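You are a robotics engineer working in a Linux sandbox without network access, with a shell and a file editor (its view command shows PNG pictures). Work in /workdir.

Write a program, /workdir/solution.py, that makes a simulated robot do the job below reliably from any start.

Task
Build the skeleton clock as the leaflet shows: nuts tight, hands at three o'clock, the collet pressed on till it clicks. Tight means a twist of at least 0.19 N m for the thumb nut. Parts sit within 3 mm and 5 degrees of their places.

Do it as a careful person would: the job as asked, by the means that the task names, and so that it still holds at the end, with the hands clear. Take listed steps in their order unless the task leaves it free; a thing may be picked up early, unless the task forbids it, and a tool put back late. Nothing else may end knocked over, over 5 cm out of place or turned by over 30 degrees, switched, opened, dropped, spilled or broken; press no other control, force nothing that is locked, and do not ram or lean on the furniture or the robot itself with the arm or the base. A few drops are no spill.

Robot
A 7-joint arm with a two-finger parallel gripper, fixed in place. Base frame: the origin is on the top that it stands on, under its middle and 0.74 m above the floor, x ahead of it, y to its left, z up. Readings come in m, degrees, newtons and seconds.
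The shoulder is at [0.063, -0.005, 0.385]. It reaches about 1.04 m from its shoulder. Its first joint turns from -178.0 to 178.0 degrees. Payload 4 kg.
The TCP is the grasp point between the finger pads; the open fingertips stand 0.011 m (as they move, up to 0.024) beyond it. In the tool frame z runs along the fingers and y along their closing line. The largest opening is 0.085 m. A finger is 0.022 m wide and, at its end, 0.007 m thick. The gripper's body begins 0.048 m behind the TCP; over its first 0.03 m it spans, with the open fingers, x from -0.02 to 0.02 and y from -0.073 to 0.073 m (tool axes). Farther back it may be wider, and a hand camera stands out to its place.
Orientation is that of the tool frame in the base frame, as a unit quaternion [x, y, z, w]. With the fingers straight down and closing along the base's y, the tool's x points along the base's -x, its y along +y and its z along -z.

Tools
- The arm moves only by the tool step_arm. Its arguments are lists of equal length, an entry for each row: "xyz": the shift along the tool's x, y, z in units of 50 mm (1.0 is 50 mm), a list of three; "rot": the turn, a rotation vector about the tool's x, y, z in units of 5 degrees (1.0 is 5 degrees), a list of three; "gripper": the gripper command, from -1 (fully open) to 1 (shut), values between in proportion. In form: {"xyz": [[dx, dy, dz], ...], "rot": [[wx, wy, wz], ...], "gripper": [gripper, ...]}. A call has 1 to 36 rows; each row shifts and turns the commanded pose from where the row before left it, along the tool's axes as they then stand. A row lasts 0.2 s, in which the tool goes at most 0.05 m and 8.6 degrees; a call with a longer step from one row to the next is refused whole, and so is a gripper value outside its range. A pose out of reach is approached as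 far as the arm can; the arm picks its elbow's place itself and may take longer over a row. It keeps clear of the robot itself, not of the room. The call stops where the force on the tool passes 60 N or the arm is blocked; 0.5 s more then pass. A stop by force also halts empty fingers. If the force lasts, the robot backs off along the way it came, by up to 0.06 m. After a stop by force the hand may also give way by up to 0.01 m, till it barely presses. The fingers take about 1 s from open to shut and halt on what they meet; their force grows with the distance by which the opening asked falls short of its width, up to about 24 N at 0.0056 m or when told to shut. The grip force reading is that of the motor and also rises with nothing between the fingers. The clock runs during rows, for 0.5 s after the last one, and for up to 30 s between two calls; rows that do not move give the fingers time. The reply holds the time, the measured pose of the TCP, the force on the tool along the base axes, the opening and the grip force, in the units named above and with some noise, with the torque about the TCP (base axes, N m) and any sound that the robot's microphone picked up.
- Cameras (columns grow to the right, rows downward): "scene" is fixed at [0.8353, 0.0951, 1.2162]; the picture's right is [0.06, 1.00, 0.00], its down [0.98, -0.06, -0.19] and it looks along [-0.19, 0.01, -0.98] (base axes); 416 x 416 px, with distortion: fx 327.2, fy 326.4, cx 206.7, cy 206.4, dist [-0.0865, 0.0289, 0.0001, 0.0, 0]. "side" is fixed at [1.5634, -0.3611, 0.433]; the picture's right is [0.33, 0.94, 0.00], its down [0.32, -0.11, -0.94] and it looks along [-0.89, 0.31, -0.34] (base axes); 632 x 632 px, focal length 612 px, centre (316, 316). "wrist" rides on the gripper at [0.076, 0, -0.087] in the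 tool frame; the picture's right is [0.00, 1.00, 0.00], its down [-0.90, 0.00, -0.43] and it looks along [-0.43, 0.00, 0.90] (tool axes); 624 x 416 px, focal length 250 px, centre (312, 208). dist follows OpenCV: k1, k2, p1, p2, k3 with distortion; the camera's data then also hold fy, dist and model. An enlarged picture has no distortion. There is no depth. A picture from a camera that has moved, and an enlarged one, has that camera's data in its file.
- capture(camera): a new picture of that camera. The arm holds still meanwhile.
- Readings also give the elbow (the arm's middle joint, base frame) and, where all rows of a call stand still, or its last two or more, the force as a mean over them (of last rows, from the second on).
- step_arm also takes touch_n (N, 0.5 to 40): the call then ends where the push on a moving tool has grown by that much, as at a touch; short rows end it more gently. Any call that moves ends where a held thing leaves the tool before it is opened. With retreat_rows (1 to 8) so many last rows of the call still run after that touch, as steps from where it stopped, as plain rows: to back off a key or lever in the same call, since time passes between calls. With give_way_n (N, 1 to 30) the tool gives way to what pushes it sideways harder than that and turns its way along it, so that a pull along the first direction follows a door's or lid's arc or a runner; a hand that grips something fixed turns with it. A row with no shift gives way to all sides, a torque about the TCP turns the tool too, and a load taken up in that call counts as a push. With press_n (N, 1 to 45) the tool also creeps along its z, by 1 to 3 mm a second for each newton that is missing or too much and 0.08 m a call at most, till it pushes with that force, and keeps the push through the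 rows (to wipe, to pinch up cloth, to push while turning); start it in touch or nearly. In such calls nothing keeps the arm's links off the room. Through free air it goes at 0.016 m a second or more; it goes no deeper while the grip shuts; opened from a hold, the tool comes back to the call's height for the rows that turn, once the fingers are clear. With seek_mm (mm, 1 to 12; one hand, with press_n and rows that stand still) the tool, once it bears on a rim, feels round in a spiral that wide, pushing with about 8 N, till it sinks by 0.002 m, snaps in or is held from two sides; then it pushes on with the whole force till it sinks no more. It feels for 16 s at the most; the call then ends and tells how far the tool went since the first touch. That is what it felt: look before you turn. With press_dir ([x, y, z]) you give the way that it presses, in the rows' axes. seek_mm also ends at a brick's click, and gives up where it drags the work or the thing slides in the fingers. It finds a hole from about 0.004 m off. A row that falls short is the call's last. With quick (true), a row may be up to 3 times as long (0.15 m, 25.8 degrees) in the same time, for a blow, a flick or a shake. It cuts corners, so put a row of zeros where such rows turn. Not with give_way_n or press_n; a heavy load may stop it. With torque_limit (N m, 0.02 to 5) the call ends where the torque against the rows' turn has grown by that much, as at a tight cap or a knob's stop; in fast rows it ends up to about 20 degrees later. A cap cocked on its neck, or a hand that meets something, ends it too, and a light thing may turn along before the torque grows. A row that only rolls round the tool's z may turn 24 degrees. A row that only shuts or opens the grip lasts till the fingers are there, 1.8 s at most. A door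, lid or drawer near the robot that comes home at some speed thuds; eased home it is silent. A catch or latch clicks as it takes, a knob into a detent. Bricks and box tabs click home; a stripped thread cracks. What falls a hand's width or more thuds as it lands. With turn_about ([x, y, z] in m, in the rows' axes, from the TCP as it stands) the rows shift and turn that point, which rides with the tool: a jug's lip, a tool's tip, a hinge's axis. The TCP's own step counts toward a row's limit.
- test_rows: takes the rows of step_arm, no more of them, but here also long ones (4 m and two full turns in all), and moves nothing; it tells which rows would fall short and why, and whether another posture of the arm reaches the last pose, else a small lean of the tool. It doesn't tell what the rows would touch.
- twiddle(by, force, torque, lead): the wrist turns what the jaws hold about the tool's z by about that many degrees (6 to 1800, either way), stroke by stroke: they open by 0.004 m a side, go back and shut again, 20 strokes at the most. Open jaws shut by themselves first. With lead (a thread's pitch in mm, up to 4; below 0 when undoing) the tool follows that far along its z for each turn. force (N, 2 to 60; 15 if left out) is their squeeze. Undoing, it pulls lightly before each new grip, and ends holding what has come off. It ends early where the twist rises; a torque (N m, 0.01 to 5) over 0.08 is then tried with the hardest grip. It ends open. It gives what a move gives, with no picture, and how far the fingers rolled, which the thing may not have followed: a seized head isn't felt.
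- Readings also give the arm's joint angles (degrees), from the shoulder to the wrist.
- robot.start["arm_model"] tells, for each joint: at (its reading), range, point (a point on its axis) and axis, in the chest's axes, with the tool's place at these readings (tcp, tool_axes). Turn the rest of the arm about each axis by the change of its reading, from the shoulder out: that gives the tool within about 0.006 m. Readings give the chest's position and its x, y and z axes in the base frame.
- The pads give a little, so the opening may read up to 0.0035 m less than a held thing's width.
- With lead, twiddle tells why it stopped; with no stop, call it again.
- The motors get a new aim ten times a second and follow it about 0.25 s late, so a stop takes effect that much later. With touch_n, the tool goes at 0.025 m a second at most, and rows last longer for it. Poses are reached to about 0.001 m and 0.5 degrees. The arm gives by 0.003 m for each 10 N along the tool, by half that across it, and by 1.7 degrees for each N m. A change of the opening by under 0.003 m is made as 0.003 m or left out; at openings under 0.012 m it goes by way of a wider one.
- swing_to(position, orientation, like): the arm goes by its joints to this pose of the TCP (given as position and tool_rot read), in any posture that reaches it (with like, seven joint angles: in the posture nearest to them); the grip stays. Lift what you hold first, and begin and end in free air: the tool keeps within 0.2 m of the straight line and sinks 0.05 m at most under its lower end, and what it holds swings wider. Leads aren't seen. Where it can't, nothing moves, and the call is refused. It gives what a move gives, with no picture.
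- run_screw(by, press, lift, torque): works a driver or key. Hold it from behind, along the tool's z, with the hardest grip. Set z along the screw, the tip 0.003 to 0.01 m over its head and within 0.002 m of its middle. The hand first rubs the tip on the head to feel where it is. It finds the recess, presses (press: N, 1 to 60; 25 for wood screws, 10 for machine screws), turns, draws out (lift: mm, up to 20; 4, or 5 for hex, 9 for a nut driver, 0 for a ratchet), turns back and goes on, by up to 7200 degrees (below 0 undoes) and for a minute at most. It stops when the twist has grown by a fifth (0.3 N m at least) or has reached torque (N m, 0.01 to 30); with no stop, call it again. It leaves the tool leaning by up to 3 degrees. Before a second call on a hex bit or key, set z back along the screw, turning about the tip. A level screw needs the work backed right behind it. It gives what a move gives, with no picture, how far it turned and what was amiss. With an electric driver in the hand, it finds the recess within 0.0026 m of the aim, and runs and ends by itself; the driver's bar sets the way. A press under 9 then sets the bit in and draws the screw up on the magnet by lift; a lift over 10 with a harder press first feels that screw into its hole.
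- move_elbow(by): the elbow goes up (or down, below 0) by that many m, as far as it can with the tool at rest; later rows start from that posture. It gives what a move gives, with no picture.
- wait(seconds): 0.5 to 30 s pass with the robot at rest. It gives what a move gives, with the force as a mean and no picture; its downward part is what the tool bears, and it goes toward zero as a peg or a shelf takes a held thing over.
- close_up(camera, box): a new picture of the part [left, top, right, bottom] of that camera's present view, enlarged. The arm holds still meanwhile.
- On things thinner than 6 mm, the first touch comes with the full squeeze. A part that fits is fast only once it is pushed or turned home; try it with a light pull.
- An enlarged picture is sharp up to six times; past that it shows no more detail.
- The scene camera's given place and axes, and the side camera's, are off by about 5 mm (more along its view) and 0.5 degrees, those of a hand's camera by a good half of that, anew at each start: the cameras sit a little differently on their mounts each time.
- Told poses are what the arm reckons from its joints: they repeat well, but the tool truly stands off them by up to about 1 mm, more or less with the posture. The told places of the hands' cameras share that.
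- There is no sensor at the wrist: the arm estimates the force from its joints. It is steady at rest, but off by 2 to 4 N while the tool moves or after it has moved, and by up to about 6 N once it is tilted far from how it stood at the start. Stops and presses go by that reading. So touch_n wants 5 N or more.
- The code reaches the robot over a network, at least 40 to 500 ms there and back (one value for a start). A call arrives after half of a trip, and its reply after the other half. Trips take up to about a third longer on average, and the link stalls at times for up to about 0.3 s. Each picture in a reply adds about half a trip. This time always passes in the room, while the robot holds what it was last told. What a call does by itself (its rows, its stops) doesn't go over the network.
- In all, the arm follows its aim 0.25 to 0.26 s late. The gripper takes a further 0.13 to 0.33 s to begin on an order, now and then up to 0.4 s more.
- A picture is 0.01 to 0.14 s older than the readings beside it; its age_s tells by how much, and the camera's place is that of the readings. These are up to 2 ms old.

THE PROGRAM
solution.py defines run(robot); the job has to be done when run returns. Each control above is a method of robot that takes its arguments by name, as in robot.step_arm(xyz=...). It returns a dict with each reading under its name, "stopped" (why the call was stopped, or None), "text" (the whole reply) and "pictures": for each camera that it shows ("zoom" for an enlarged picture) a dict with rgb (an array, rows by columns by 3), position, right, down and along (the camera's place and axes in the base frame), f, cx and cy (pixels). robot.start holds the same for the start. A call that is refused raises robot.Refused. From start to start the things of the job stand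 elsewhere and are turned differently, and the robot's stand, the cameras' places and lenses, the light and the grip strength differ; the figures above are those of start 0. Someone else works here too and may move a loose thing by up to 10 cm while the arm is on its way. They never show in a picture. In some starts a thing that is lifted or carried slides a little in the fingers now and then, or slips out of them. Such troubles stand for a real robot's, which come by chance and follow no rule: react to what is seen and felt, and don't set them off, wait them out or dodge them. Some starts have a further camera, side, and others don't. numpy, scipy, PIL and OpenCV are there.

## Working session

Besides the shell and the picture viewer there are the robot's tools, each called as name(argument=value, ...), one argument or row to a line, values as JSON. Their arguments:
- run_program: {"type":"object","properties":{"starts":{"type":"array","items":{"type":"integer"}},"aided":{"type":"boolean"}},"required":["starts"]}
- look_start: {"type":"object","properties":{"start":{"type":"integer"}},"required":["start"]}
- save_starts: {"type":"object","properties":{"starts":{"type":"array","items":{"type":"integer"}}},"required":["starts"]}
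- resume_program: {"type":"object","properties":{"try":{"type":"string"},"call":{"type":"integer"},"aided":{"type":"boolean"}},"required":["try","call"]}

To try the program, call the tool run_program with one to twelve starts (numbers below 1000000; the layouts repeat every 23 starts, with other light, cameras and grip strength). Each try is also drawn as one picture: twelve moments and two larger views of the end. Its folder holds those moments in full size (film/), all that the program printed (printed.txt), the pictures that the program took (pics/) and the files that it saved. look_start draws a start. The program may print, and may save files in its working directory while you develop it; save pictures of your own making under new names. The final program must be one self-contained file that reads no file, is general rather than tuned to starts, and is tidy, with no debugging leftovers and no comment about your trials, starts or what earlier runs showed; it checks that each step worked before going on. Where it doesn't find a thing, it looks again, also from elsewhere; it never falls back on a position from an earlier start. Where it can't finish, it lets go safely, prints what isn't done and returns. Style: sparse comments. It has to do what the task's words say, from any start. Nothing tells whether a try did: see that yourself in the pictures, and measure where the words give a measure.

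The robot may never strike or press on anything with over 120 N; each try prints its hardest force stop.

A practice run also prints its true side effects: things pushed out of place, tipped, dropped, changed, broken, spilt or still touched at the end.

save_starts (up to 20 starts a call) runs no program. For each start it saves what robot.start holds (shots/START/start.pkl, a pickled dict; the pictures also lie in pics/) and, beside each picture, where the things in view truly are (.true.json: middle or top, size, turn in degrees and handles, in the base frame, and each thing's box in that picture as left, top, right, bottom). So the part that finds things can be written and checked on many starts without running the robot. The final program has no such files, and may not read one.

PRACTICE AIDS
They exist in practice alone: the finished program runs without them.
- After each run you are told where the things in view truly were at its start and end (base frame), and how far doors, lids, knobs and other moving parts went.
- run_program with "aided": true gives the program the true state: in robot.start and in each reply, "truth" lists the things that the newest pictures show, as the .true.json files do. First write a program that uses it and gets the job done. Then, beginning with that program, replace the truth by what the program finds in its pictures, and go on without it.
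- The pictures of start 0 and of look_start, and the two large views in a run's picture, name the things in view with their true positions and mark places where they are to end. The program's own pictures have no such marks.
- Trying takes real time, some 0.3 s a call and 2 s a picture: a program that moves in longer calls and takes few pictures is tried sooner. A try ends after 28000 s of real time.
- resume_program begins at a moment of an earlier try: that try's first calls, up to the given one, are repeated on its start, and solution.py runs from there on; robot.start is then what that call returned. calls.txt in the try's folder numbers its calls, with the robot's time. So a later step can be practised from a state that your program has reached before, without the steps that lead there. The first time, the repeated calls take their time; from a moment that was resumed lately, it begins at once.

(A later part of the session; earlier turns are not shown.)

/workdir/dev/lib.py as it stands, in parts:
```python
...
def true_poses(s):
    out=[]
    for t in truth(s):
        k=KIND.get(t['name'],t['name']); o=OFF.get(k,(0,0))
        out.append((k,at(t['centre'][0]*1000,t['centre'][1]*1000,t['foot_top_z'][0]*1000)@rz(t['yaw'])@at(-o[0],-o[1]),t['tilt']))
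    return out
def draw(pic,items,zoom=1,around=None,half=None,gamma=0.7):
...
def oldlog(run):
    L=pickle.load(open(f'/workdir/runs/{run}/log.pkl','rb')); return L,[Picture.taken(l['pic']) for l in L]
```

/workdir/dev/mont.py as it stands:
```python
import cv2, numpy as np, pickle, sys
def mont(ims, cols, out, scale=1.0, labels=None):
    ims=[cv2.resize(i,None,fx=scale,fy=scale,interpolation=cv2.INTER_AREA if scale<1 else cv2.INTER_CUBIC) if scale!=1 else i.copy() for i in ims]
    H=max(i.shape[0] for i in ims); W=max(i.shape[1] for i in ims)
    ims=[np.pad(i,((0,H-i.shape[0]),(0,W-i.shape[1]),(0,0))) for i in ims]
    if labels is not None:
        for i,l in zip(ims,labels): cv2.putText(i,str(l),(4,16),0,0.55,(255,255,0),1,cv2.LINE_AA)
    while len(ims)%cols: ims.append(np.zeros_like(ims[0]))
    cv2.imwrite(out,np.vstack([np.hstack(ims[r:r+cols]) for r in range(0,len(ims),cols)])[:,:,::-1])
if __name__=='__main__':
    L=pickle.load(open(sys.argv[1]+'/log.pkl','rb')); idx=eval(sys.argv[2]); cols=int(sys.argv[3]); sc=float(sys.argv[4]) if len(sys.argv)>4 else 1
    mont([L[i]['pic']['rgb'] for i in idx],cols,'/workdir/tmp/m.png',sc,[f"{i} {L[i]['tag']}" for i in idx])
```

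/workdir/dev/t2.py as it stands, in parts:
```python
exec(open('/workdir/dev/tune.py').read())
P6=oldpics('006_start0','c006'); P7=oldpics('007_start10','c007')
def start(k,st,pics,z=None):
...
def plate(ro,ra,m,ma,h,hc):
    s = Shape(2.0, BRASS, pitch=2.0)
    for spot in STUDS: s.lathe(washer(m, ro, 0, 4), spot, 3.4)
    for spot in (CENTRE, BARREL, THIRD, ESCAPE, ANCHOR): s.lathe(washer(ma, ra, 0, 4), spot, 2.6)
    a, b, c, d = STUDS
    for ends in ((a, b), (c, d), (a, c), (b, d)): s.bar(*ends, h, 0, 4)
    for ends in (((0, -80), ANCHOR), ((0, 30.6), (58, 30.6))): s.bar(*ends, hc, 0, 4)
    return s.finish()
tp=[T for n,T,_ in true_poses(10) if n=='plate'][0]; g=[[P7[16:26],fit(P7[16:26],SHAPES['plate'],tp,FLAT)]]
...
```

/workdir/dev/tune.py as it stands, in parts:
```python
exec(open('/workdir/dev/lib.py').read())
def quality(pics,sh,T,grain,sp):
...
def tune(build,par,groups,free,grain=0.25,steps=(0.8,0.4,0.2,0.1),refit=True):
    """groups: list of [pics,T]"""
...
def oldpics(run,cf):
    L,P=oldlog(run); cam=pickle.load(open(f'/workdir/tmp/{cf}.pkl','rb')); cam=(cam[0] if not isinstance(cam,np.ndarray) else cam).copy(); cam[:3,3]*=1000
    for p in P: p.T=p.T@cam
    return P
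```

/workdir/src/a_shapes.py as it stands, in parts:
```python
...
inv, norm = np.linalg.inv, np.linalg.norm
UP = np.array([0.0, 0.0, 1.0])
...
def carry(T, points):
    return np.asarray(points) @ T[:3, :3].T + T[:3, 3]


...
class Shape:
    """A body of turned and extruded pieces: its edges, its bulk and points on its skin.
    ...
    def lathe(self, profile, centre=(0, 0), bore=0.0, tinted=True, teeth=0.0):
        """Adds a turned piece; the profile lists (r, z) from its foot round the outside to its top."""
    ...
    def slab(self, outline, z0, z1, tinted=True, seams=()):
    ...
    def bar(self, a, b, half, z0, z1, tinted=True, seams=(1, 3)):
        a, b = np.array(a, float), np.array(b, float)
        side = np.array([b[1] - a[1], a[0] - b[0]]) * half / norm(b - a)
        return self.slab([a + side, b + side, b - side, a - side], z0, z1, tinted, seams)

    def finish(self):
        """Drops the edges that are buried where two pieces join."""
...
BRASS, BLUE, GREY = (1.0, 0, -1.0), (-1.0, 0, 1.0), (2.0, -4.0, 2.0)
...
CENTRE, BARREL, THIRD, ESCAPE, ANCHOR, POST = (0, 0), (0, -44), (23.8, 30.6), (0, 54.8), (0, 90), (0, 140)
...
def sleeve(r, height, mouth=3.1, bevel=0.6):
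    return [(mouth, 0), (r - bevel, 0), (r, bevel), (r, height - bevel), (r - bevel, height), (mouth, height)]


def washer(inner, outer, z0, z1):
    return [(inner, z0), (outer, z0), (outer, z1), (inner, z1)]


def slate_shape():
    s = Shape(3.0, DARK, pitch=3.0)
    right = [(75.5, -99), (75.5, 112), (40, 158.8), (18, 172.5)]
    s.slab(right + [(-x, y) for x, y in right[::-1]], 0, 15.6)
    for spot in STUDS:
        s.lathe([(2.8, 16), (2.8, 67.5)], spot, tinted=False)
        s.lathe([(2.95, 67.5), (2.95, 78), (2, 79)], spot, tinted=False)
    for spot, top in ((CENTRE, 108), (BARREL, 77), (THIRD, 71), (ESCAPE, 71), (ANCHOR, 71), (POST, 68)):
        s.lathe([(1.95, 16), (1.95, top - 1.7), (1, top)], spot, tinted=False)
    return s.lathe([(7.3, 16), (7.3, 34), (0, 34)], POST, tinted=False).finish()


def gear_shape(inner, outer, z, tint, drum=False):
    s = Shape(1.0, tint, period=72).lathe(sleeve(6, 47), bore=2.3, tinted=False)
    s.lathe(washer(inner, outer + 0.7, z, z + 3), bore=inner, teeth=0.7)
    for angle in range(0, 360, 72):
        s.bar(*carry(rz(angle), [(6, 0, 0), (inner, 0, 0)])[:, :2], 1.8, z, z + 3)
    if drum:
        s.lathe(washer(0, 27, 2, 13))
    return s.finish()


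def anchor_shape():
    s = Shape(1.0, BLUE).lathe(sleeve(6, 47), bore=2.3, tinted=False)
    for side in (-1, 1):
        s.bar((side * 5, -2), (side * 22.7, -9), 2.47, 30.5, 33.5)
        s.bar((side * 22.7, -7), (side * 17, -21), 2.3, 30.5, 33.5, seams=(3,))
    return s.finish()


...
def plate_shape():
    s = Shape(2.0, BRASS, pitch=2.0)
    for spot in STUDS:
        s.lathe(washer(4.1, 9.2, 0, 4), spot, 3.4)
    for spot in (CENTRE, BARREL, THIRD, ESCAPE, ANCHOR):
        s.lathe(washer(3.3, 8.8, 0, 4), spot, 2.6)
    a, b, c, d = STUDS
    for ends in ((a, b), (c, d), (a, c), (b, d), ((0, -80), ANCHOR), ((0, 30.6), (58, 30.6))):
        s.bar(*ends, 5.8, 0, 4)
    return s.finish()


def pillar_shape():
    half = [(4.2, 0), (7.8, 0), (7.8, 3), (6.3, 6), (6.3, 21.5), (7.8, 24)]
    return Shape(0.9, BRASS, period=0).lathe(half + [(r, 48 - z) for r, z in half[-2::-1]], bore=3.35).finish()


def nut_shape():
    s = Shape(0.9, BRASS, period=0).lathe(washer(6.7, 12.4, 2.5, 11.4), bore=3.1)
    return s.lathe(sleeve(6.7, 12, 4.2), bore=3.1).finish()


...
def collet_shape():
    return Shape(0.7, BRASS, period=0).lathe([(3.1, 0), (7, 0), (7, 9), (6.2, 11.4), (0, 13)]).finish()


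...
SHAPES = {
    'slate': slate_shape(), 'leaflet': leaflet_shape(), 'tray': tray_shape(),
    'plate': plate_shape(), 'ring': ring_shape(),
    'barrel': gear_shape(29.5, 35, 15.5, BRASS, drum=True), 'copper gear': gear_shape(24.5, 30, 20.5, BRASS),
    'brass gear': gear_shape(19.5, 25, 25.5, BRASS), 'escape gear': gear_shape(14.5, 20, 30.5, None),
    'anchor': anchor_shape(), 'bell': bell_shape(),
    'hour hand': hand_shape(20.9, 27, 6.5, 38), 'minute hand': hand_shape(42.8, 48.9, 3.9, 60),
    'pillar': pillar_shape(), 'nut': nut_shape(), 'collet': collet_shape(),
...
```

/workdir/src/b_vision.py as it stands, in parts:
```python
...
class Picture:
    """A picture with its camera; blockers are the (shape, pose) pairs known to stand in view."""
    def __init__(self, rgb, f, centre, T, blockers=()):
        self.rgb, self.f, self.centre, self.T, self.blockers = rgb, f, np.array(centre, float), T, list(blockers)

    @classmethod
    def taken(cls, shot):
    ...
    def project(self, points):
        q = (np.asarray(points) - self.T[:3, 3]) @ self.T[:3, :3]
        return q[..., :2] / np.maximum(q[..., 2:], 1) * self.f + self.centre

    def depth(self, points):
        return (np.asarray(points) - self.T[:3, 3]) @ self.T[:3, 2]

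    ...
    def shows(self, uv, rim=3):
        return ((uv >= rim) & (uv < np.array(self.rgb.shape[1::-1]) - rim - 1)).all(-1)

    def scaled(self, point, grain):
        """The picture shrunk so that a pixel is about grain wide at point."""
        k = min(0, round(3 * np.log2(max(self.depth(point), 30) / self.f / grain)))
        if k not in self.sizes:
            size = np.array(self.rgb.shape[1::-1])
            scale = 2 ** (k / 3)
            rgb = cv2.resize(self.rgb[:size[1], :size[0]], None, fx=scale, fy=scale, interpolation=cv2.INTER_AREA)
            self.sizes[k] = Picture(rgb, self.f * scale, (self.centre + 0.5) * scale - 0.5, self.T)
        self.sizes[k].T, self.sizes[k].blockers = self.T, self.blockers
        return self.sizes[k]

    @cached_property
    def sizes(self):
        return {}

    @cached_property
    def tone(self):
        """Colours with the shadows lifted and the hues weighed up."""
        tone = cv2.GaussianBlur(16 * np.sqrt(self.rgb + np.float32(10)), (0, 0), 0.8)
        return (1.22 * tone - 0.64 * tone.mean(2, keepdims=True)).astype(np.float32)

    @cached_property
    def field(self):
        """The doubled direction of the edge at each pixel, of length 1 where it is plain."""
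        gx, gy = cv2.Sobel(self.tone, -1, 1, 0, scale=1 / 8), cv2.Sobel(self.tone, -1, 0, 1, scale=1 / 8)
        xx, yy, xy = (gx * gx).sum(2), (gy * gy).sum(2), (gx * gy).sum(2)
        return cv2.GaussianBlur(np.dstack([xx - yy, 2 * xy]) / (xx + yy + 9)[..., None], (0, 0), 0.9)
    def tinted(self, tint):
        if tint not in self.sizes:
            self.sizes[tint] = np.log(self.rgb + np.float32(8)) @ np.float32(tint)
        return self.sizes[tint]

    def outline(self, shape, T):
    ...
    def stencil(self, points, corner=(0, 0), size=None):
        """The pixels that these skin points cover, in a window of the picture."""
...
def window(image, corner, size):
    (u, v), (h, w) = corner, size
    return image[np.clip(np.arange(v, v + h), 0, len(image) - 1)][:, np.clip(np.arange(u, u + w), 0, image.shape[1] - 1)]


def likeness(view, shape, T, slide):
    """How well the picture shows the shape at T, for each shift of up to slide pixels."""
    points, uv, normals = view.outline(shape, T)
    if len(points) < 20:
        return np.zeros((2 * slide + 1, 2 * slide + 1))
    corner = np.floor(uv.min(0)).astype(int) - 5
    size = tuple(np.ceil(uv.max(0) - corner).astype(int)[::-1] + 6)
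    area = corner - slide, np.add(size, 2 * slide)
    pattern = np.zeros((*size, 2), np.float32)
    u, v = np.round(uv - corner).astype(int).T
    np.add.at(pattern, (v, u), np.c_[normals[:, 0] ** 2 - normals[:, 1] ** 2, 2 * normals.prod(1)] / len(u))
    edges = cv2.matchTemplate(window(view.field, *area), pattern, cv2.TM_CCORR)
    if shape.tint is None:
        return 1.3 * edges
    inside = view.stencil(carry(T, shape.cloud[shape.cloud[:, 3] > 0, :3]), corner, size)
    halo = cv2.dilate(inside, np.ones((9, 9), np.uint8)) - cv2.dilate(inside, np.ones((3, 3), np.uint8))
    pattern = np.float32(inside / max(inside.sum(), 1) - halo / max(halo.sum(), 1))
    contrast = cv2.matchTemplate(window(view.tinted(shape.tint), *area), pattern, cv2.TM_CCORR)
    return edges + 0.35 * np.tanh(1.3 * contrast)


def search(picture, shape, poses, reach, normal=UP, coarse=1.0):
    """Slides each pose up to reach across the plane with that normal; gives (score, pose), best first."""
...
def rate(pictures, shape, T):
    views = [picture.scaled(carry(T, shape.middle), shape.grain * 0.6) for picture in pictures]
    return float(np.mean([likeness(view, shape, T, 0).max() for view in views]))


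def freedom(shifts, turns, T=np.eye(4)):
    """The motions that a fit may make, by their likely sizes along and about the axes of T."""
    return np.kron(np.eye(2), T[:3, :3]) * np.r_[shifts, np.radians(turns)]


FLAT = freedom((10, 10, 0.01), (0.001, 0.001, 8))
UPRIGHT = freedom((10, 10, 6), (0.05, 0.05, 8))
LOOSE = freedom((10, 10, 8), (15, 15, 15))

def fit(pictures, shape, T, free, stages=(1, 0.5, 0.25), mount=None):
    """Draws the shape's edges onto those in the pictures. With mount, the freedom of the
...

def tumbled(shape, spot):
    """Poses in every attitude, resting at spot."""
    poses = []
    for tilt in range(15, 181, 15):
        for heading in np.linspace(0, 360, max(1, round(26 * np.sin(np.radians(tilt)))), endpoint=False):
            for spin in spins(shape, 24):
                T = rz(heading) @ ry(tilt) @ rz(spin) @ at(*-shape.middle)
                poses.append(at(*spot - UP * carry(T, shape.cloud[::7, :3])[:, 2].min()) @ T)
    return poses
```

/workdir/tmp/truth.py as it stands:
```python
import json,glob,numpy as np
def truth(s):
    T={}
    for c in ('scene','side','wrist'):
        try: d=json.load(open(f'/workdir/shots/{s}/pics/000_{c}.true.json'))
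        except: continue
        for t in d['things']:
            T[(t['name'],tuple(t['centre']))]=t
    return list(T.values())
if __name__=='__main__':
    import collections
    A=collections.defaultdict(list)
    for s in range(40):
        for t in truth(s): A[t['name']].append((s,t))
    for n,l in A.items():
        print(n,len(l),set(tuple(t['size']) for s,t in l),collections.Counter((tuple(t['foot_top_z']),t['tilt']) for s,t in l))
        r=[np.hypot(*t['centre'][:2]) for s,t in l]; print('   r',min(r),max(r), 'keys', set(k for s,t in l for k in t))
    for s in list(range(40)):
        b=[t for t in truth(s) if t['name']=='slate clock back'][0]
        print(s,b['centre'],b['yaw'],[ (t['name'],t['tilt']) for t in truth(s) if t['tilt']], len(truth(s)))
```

View /workdir/tmp/m.png

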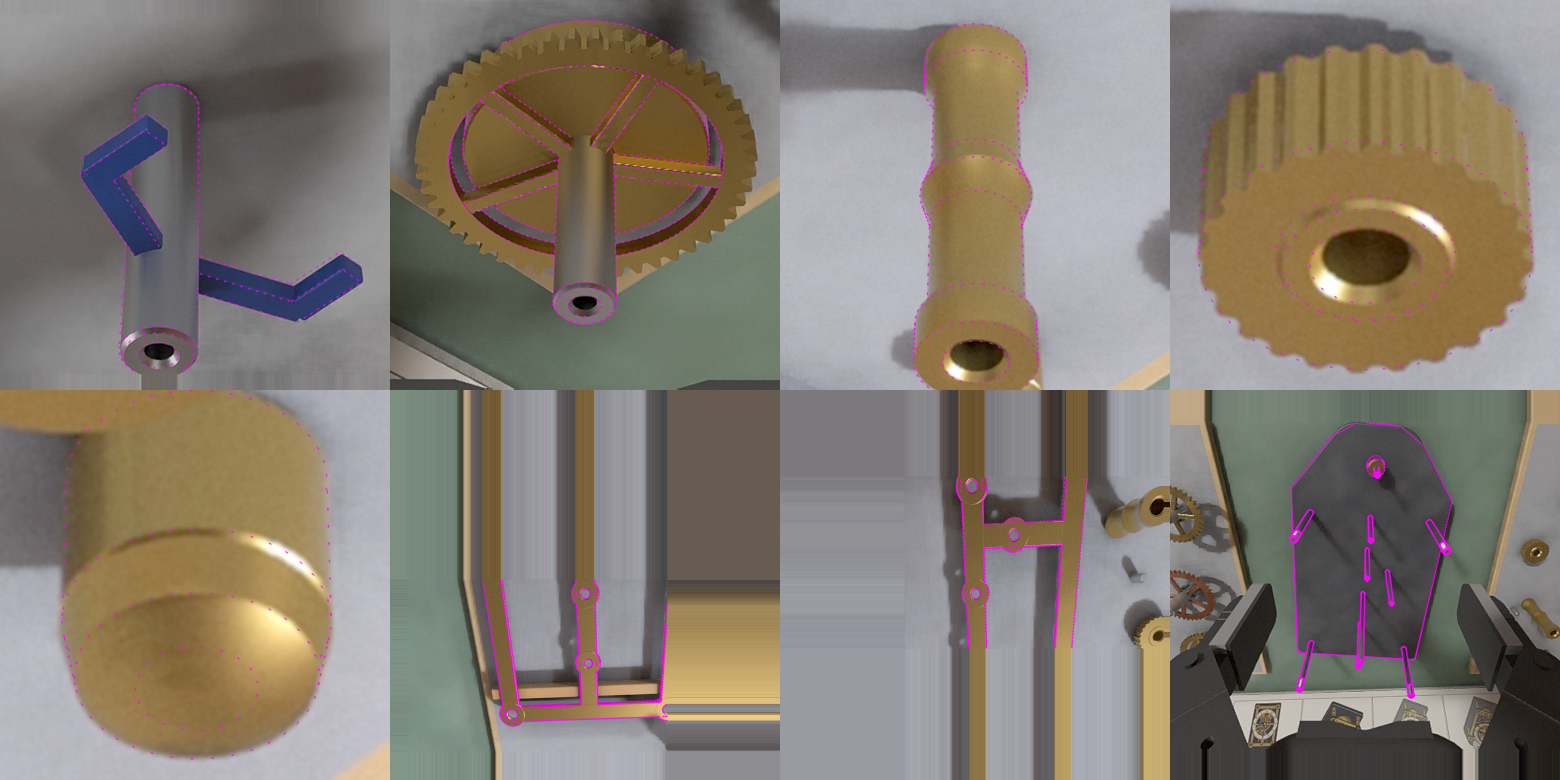

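```bash
cd /workdir; cat > dev/t3.py <<'E'
exec(open('/workdir/dev/tune.py').read())
P6=oldpics('006_start0','c006')
tp=[T for n,T,_ in true_poses(0) if n=='slate'][0]; sh=SHAPES['slate']; g=[[P6[32:62],fit(P6[32:62],sh,tp,FLAT)]]
def slate(hw,y0,y1,x2,y2,x3,y3,top):
    s = Shape(3.0, DARK, pitch=3.0)
    right = [(hw, y0), (hw, y1), (x2, y2), (x3, y3)]
    s.slab(right + [(-x, y) for x, y in right[::-1]], 0, top)
    for spot in STUDS:
        s.lathe([(2.8, 16), (2.8, 67.5)], spot, tinted=False)
        s.lathe([(2.95, 67.5), (2.95, 78), (2, 79)], spot, tinted=False)
    for spot, top in ((CENTRE, 108), (BARREL, 77), (THIRD, 71), (ESCAPE, 71), (ANCHOR, 71), (POST, 68)):
        s.lathe([(1.95, 16), (1.95, top - 1.7), (1, top)], spot, tinted=False)
    return s.lathe([(7.3, 16), (7.3, 34), (0, 34)], POST, tinted=False).finish()
sh=tune(slate,dict(hw=75.5,y0=-99,y1=112,x2=33,y2=168,x3=18,y3=173,top=15.6),g,FLAT,0.4,(1.6,0.8,0.4,.2))
T=g[0][1]; print(T[:3,3]-tp[:3,3],[ (i,round(p.f)) for i,p in enumerate(P6[32:62])])
def rect(pic,T,z,x0,x1,y0,y1,px,grid=10):
    xs=np.arange(x0,x1,1/px); ys=np.arange(y1,y0,-1/px); X,Y=np.meshgrid(xs,ys)
    uv=pic.project(carry(T,np.c_[X.ravel(),Y.ravel(),np.full(X.size,z)])).reshape(*X.shape,2).astype(np.float32)
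    im=cv2.remap(draw(pic,[]),uv[...,0],uv[...,1],cv2.INTER_CUBIC); o=im.copy()
    for q in range(-300,300,grid):
        if x0<q<x1: u=int(round((q-x0)*px)); cv2.line(o,(u,0),(u,9999),(0,255,255),1); cv2.putText(im,str(q),(u+2,im.shape[0]-4),0,0.35,(255,255,0),1,cv2.LINE_AA)
        if y0<q<y1: v=int(round((y1-q)*px)); cv2.line(o,(0,v),(9999,v),(0,255,255),1); cv2.putText(im,str(q),(2,v-2),0,0.35,(255,255,0),1,cv2.LINE_AA)
    return cv2.addWeighted(im,0.8,o,0.2,0)
best=sorted(P6[32:62],key=lambda p:-p.shows(p.project(carry(T,[(0,172,16),(70,110,16),(-70,110,16)]))).sum()*1e3-p.f/p.depth(carry(T,(0,150,16))))
mont([rect(p,T,16,-85,85,95,185,4.5) for p in best[:2]]+[draw(p,[(sh,T)],1.2) for p in best[:2]],2,'tmp/m.png')
E
time python3 dev/t3.py
```

```text
{'hw': 75.5, 'y0': -99.2, 'y1': 113.0, 'x2': 33.4, 'y2': 167.8, 'x3': 20.6, 'y3': 172.6, 'top': 15.0} q 0.600 z [-0.28]
[ 0.19  0.98 -0.28] [(0, 326), (1, 651), (2, 651), (3, 651), (4, 651), (5, 326), (6, 651), (7, 651), (8, 651), (9, 651), (10, 326), (11, 651), (12, 651), (13, 651), (14, 651), (15, 326), (16, 651), (17, 651), (18, 651), (19, 651), (20, 326), (21, 651), (22, 651), (23, 651), (24, 651), (25, 326), (26, 651), (27, 651), (28, 651), (29, 651)]
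real	0m25.793s
user	0m25.526s
sys	0m0.564s
```

View /workdir/tmp/m.png

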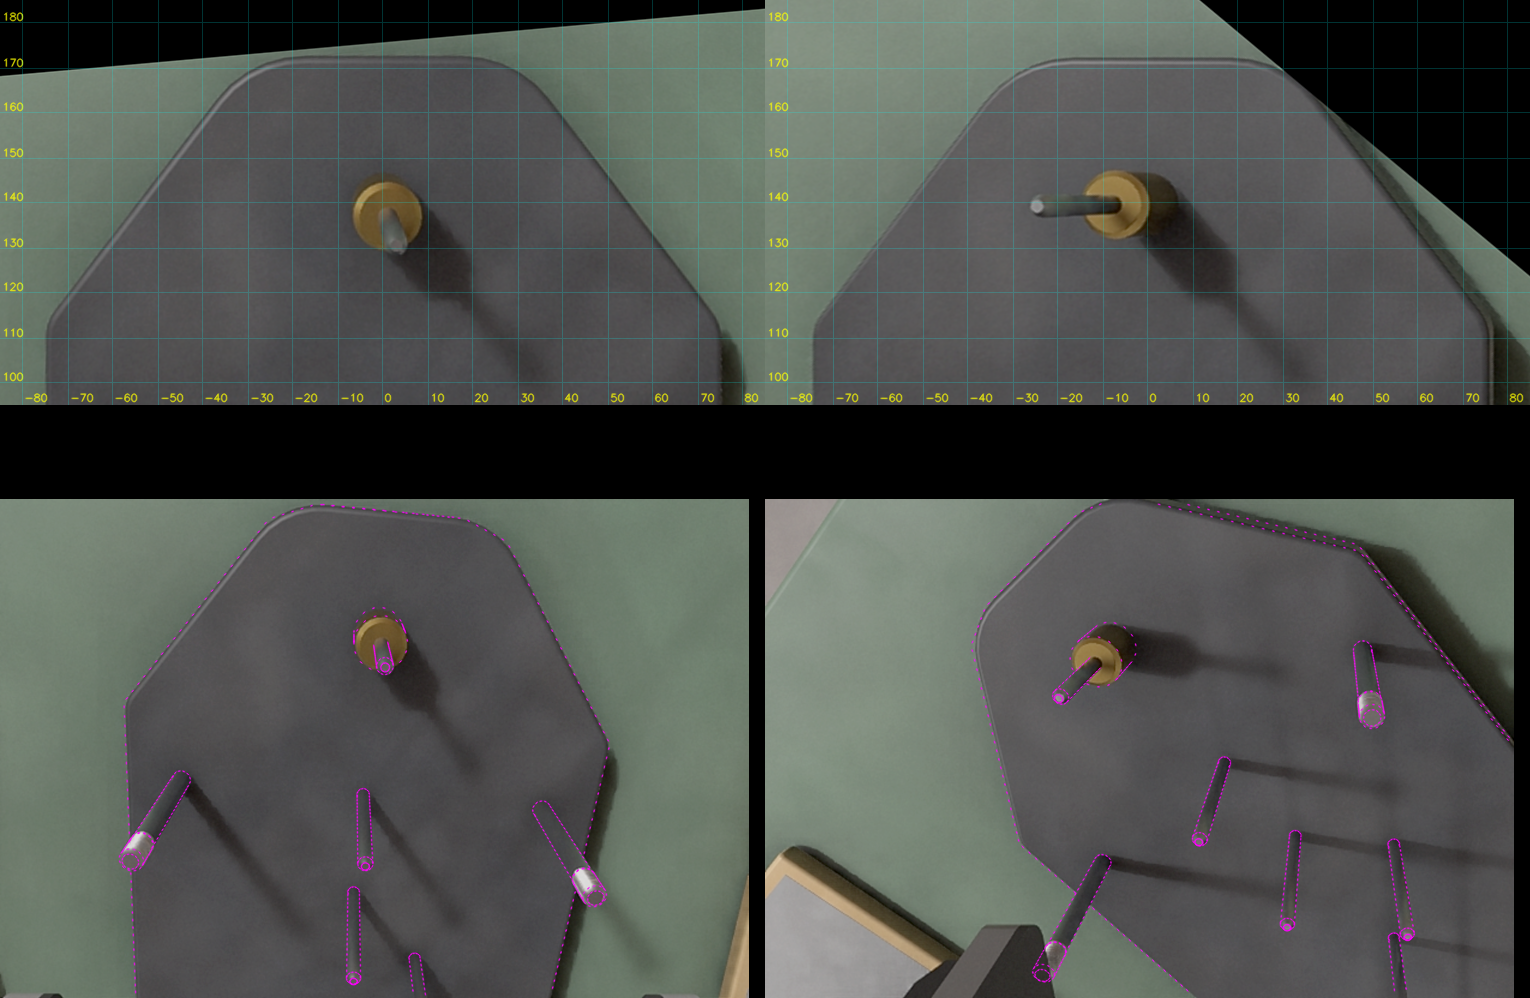

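```bash
cd /workdir; python3 - <<'E'
import re
p='src/a_shapes.py'; s=open(p).read()
s=s.replace("""    right = [(75.5, -99), (75.5, 112), (40, 158.8), (18, 172.5)]
    s.slab(right + [(-x, y) for x, y in right[::-1]], 0, 15.6)""","""    right = [(75.5, -99.2), (75.5, 113), (33.4, 167.8), (20.6, 172.6)]
    s.slab(right + [(-x, y) for x, y in right[::-1]], 0, 15.1)""")
s=s.replace("s.lathe(washer(0, 27, 2, 13))","s.lathe(washer(0, 26.8, 1.3, 13.3))").replace("gear_shape(29.5, 35, 15.5, BRASS, drum=True)","gear_shape(29.5, 35, 13.8, BRASS, drum=True)")
s=s.replace("""        s.bar((side * 5, -2), (side * 22.7, -9), 2.47, 30.5, 33.5)
        s.bar((side * 22.7, -7), (side * 17, -21), 2.3, 30.5, 33.5, seams=(3,))""","""        s.bar((side * 5, -2), (side * 22.7, -8.8), 2.35, 30.5, 33.5)
        s.bar((side * 22.7, -6.8), (side * 22.4, -21.6), 2.3, 30.5, 33.5, seams=(3,))""")
s=s.replace("washer(4.1, 9.2, 0, 4)","washer(4.1, 9, 0, 4)").replace("washer(3.3, 8.8, 0, 4)","washer(2.8, 8.5, 0, 4)")
s=s.replace("""    for ends in ((a, b), (c, d), (a, c), (b, d), ((0, -80), ANCHOR), ((0, 30.6), (58, 30.6))):
        s.bar(*ends, 5.8, 0, 4)
    return s.finish()""","""    for ends in ((a, b), (c, d), (a, c), (b, d)):
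        s.bar(*ends, 5.6, 0, 4)
    return s.bar((0, -80), ANCHOR, 6, 0, 4).bar((0, 30.6), (58, 30.6), 6, 0, 4).finish()""")
s=s.replace("half = [(4.2, 0), (7.8, 0), (7.8, 3), (6.3, 6), (6.3, 21.5), (7.8, 24)]","half = [(4.2, 0), (7.9, 0), (7.9, 5.1), (6.4, 5.3), (6.4, 19.8), (7.9, 24)]")
s=s.replace("""    s = Shape(0.9, BRASS, period=0).lathe(washer(6.7, 12.4, 2.5, 11.4), bore=3.1)
    return s.lathe(sleeve(6.7, 12, 4.2), bore=3.1).finish()""","""    profile = [(4.1, 0), (6.7, 0), *washer(6.7, 12.4, 3, 11.1), (6.1, 11.7), (4.1, 11.7)]
    return Shape(0.9, BRASS, period=0).lathe(profile, bore=3.1).finish()""")
s=s.replace("[(3.1, 0), (7, 0), (7, 9), (6.2, 11.4), (0, 13)]","[(3.1, 0), (6.9, 0), (6.9, 8.2), (6.2, 11.3), (0, 12.2)]")
open(p,'w').write(s)

p='src/b_vision.py'; s=open(p).read()
s=s.replace("""        self.rgb, self.f, self.centre, self.T, self.blockers = rgb, f, np.array(centre, float), T, list(blockers)
""","""        self.rgb, self.f, self.centre, self.T, self.blockers = rgb, f, np.array(centre, float), T, list(blockers)
        self.sizes, self.tints, self.claimed = {}, {}, np.zeros(rgb.shape[:2], bool)
""")
s=s.replace("""            size = np.array(self.rgb.shape[1::-1])
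            scale = 2 ** (k / 3)
            rgb = cv2.resize(self.rgb[:size[1], :size[0]], None, fx=scale, fy=scale, interpolation=cv2.INTER_AREA)
            self.sizes[k] = Picture(rgb, self.f * scale, (self.centre + 0.5) * scale - 0.5, self.T)
        self.sizes[k].T, self.sizes[k].blockers = self.T, self.blockers
        return self.sizes[k]

    @cached_property
    def sizes(self):
        return {}
""","""            scale = 2 ** (k / 3)
            rgb = cv2.resize(self.rgb, None, fx=scale, fy=scale, interpolation=cv2.INTER_AREA)
            self.sizes[k] = Picture(rgb, self.f * scale, (self.centre + 0.5) * scale - 0.5, self.T)
            self.sizes[k].blank(self.claimed)
        self.sizes[k].T, self.sizes[k].blockers = self.T, self.blockers
        return self.sizes[k]

    def blank(self, mask):
        if mask.any():
            self.claimed = cv2.resize(np.uint8(mask), self.rgb.shape[1::-1], interpolation=cv2.INTER_NEAREST) > 0

    def claim(self, shape, T):
        \"\"\"Takes the pixels of a thing that is found out of later searches.\"\"\"
        middle = carry(T, shape.middle)
        view = self.scaled(middle, shape.grain)
        mask = cv2.resize(view.stencil(carry(T, shape.cloud[:, :3])), self.rgb.shape[1::-1])
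        width = 2 * int((1.5 + shape.grain) * self.f / max(self.depth(middle), 30)) + 1
        self.claimed |= cv2.dilate(mask, np.ones((width, width), np.uint8)) > 0
        for view in self.sizes.values():
            view.blank(self.claimed)
""")
s=s.replace("""        if tint not in self.sizes:
            self.sizes[tint] = np.log(self.rgb + np.float32(8)) @ np.float32(tint)
        return self.sizes[tint]
""","""        if tint not in self.tints:
            level = np.log(self.rgb + np.float32(8)) @ np.float32(tint)
            self.tints[tint] = level - np.median(level[::4, ::4])
        return self.tints[tint]
""")
s=s.replace("""    return image[np.clip(np.arange(v, v + h), 0, len(image) - 1)][:, np.clip(np.arange(u, u + w), 0, image.shape[1] - 1)]
""","""    part = np.zeros((h, w, *image.shape[2:]), image.dtype)
    seen = image[max(v, 0):max(v + h, 0), max(u, 0):max(u + w, 0)]
    part[max(-v, 0):max(-v, 0) + seen.shape[0], max(-u, 0):max(-u, 0) + seen.shape[1]] = seen
    return part
""")
s=s.replace("""    edges = cv2.matchTemplate(window(view.field, *area), pattern, cv2.TM_CCORR)""","""    free = ~window(view.claimed, *area)
    edges = cv2.matchTemplate(window(view.field, *area) * free[..., None], pattern, cv2.TM_CCORR)""")
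s=s.replace("window(view.tinted(shape.tint), *area), pattern","window(view.tinted(shape.tint), *area) * free, pattern")
s+='''

def stitched(tiles):
    """One picture from enlarged parts of a fixed camera's view."""
    corners = np.array([np.round(-tile.centre) for tile in tiles]).astype(int)
    size = corners.max(0) - corners.min(0) + tiles[0].rgb.shape[1::-1]
    whole = Picture(np.zeros((size[1], size[0], 3), np.uint8), tiles[0].f, -corners.min(0), tiles[0].T)
    for tile in tiles:
        k = tile.f / whole.f
        back = np.c_[k * np.eye(2), tile.centre - k * whole.centre]
        cv2.warpAffine(tile.rgb, back, tuple(size), whole.rgb, cv2.INTER_LINEAR | cv2.WARP_INVERSE_MAP,
                       cv2.BORDER_TRANSPARENT)
    return whole


def promising(picture, shape, spot, reach):
    """Whether there is anything of the shape's colour around spot that is not yet accounted for."""
    view = picture.scaled(spot, shape.grain)
    half = int(reach * view.f / max(view.depth(spot), 30)) + 1
    area = np.round(view.project(spot + shape.middle[2] * UP)).astype(int) - half, (2 * half, 2 * half)
    if shape.tint is None:
        marks = norm(window(view.field, *area), axis=2) > 0.4
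    else:
        marks = window(view.tinted(shape.tint), *area) > (0.55 if shape.tint in (BRASS, BLUE) else 0.2)
    return (marks & ~window(view.claimed, *area)).sum() > 40


def discover(picture, names, centre, radius, least=0.6, poses=standing, coarse=1.0):
    """Finds things of these kinds within radius of centre, the plainest first: (score, name, pose)."""
    def best_in(name, spot, reach):
        shape = SHAPES[name]
        if not promising(picture, shape, np.array(spot), reach):
            return 0, None
        score, T = search(picture, shape, poses(shape, np.array(spot), coarse), reach + 2, coarse=coarse)[0]
        if score > 0.6 * least:
            T = fit([picture], shape, T, FLAT if poses is standing else TIPPED, (coarse, 0.6))
        return rate([picture], shape, T), T

    cells = {}
    for name in set(names):
        reach = min(max(35, 30 * SHAPES[name].grain), radius)
        line = np.arange(-(radius // (2 * reach)), radius // (2 * reach) + 1) * 2 * reach
        for spot in [(centre[0] + x, centre[1] + y, 5.0) for x in line for y in line if np.hypot(x, y) <= radius]:
            if picture.shows(picture.project(spot)):
                cells[name, spot, reach] = best_in(name, spot, reach)
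    names, found = list(names), []
    while cells:
        (name, _, _), (score, T) = max(cells.items(), key=lambda item: item[1][0])
        if score < least:
            break
        found.append((score, name, T))
        names.remove(name)
        picture.claim(SHAPES[name], T)
        for cell, (_, other) in list(cells.items()):
            if cell[0] not in names:
                del cells[cell]
            elif other is not None and norm(other[:2, 3] - T[:2, 3]) < SHAPES[name].radius + SHAPES[cell[0]].radius + 20:
                cells[cell] = best_in(*cell)
    return found
'''
s=s.replace("def tumbled(shape, spot):","def tumbled(shape, spot, coarse=1.0):").replace("LOOSE = freedom","TIPPED = freedom((10, 10, 0.01), (15, 15, 15))\nLOOSE = freedom")
open(p,'w').write(s)
E
cat > dev/t4.py <<'E'
exec(open('/workdir/dev/lib.py').read())
st=int(sys.argv[1]); L,P=oldlog(f'009_start{st}')
print([(round(p.f),p.centre.round()) for p in P[1:5]])
W=stitched(P[1:10]); TP=true_poses(st); F=[]
def rep(f,t0):
    for sc,n,T in f:
        c=[norm(T[:2,3]-t[:2,3]) for k,t,_ in TP if k==n]
        print(f'{n}:{sc:.2f}/{min(c) if c else -1:.0f}',end=' ')
    F.extend(f); print('t %.1f'%(time.time()-t0))
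t0=time.time(); f=discover(W,['slate','leaflet'],(450,0),700,0.4); rep(f,t0)
c=[T for _,n,T in f if n=='slate'][0][:2,3]
t0=time.time(); W2=stitched(P[1:10]); rep(discover(W2,['tray','tray'],c,500,0.4),t0)
t0=time.time(); rep(discover(W,['plate','ring'],c,650,0.4),t0)
names=['barrel','copper gear','brass gear','escape gear','anchor','bell','hour hand','minute hand','collet']+['pillar']*4+['nut']*4
t0=time.time(); rep(discover(W,names,c,700,0.3),t0)
W.blockers=[]; im=draw(W,[(SHAPES[n],T) for _,n,T in F],1.25)
for sc,n,T in F: cv2.putText(im,f'{n} {sc:.2f}',tuple((W.project(T[:3,3])*1.25).astype(int)+(12,-8)),0,0.45,(255,255,0),1,cv2.LINE_AA)
uv=np.array([W.project(T[:3,3])*1.25 for _,n,T in F]); a=np.maximum(uv.min(0)-100,0).astype(int); b=(uv.max(0)+100).astype(int)
cv2.imwrite('tmp/m.png',im[a[1]:b[1],a[0]:b[0],::-1])
E
for s in 1 14 13; do python3 dev/t4.py $s; done
```

```text
[(1449, array([610., 610.])), (1474, array([202., 613.])), (1449, array([-203.,  610.])), (1477, array([614., 201.]))]
leaflet:1.09/-1 slate:0.69/747 t 43.8
tray:1.11/-1 t 0.4
ring:1.14/4 t 23.4
escape gear:0.92/545 collet:0.91/-1 barrel:0.85/4 anchor:0.84/3 copper gear:0.83/3 brass gear:0.79/3 minute hand:0.70/4 hour hand:0.63/6 bell:0.59/1064 pillar:0.38/658 pillar:0.36/635 pillar:0.36/870 nut:0.32/396 pillar:0.31/343 nut:0.31/1044 t 9.7
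[(1130, array([606., 606.])), (1156, array([202., 610.])), (1129, array([-199.,  606.])), (1160, array([612., 201.]))]
leaflet:1.12/-1 slate:0.50/3 t 47.7
tray:1.04/-1 t 0.7
ring:1.14/8 plate:0.95/11 t 42.1
minute hand:1.10/6 hour hand:1.08/6 nut:0.97/223 collet:0.96/-1 nut:0.96/7 nut:0.94/181 nut:0.93/57 barrel:0.86/7 pillar:0.86/12 copper gear:0.84/7 anchor:0.83/7 pillar:0.79/7 pillar:0.79/8 brass gear:0.77/6 pillar:0.68/7 escape gear:0.65/788 bell:0.58/7 t 22.7
[(929, array([604., 604.])), (955, array([202., 608.])), (928, array([-196.,  604.])), (958, array([609., 201.]))]
leaflet:1.23/-1 slate:0.50/13 t 43.1
tray:1.09/-1 t 0.7
ring:1.11/11 plate:0.88/20 t 42.2
minute hand:1.04/10 nut:0.91/51 collet:0.91/-1 nut:0.91/13 nut:0.90/77 barrel:0.85/13 copper gear:0.82/12 brass gear:0.81/11 pillar:0.81/14 nut:0.81/138 anchor:0.80/11 pillar:0.78/13 hour hand:0.75/15 pillar:0.69/14 bell:0.61/11 escape gear:0.45/8 pillar:0.31/641 t 18.3
```

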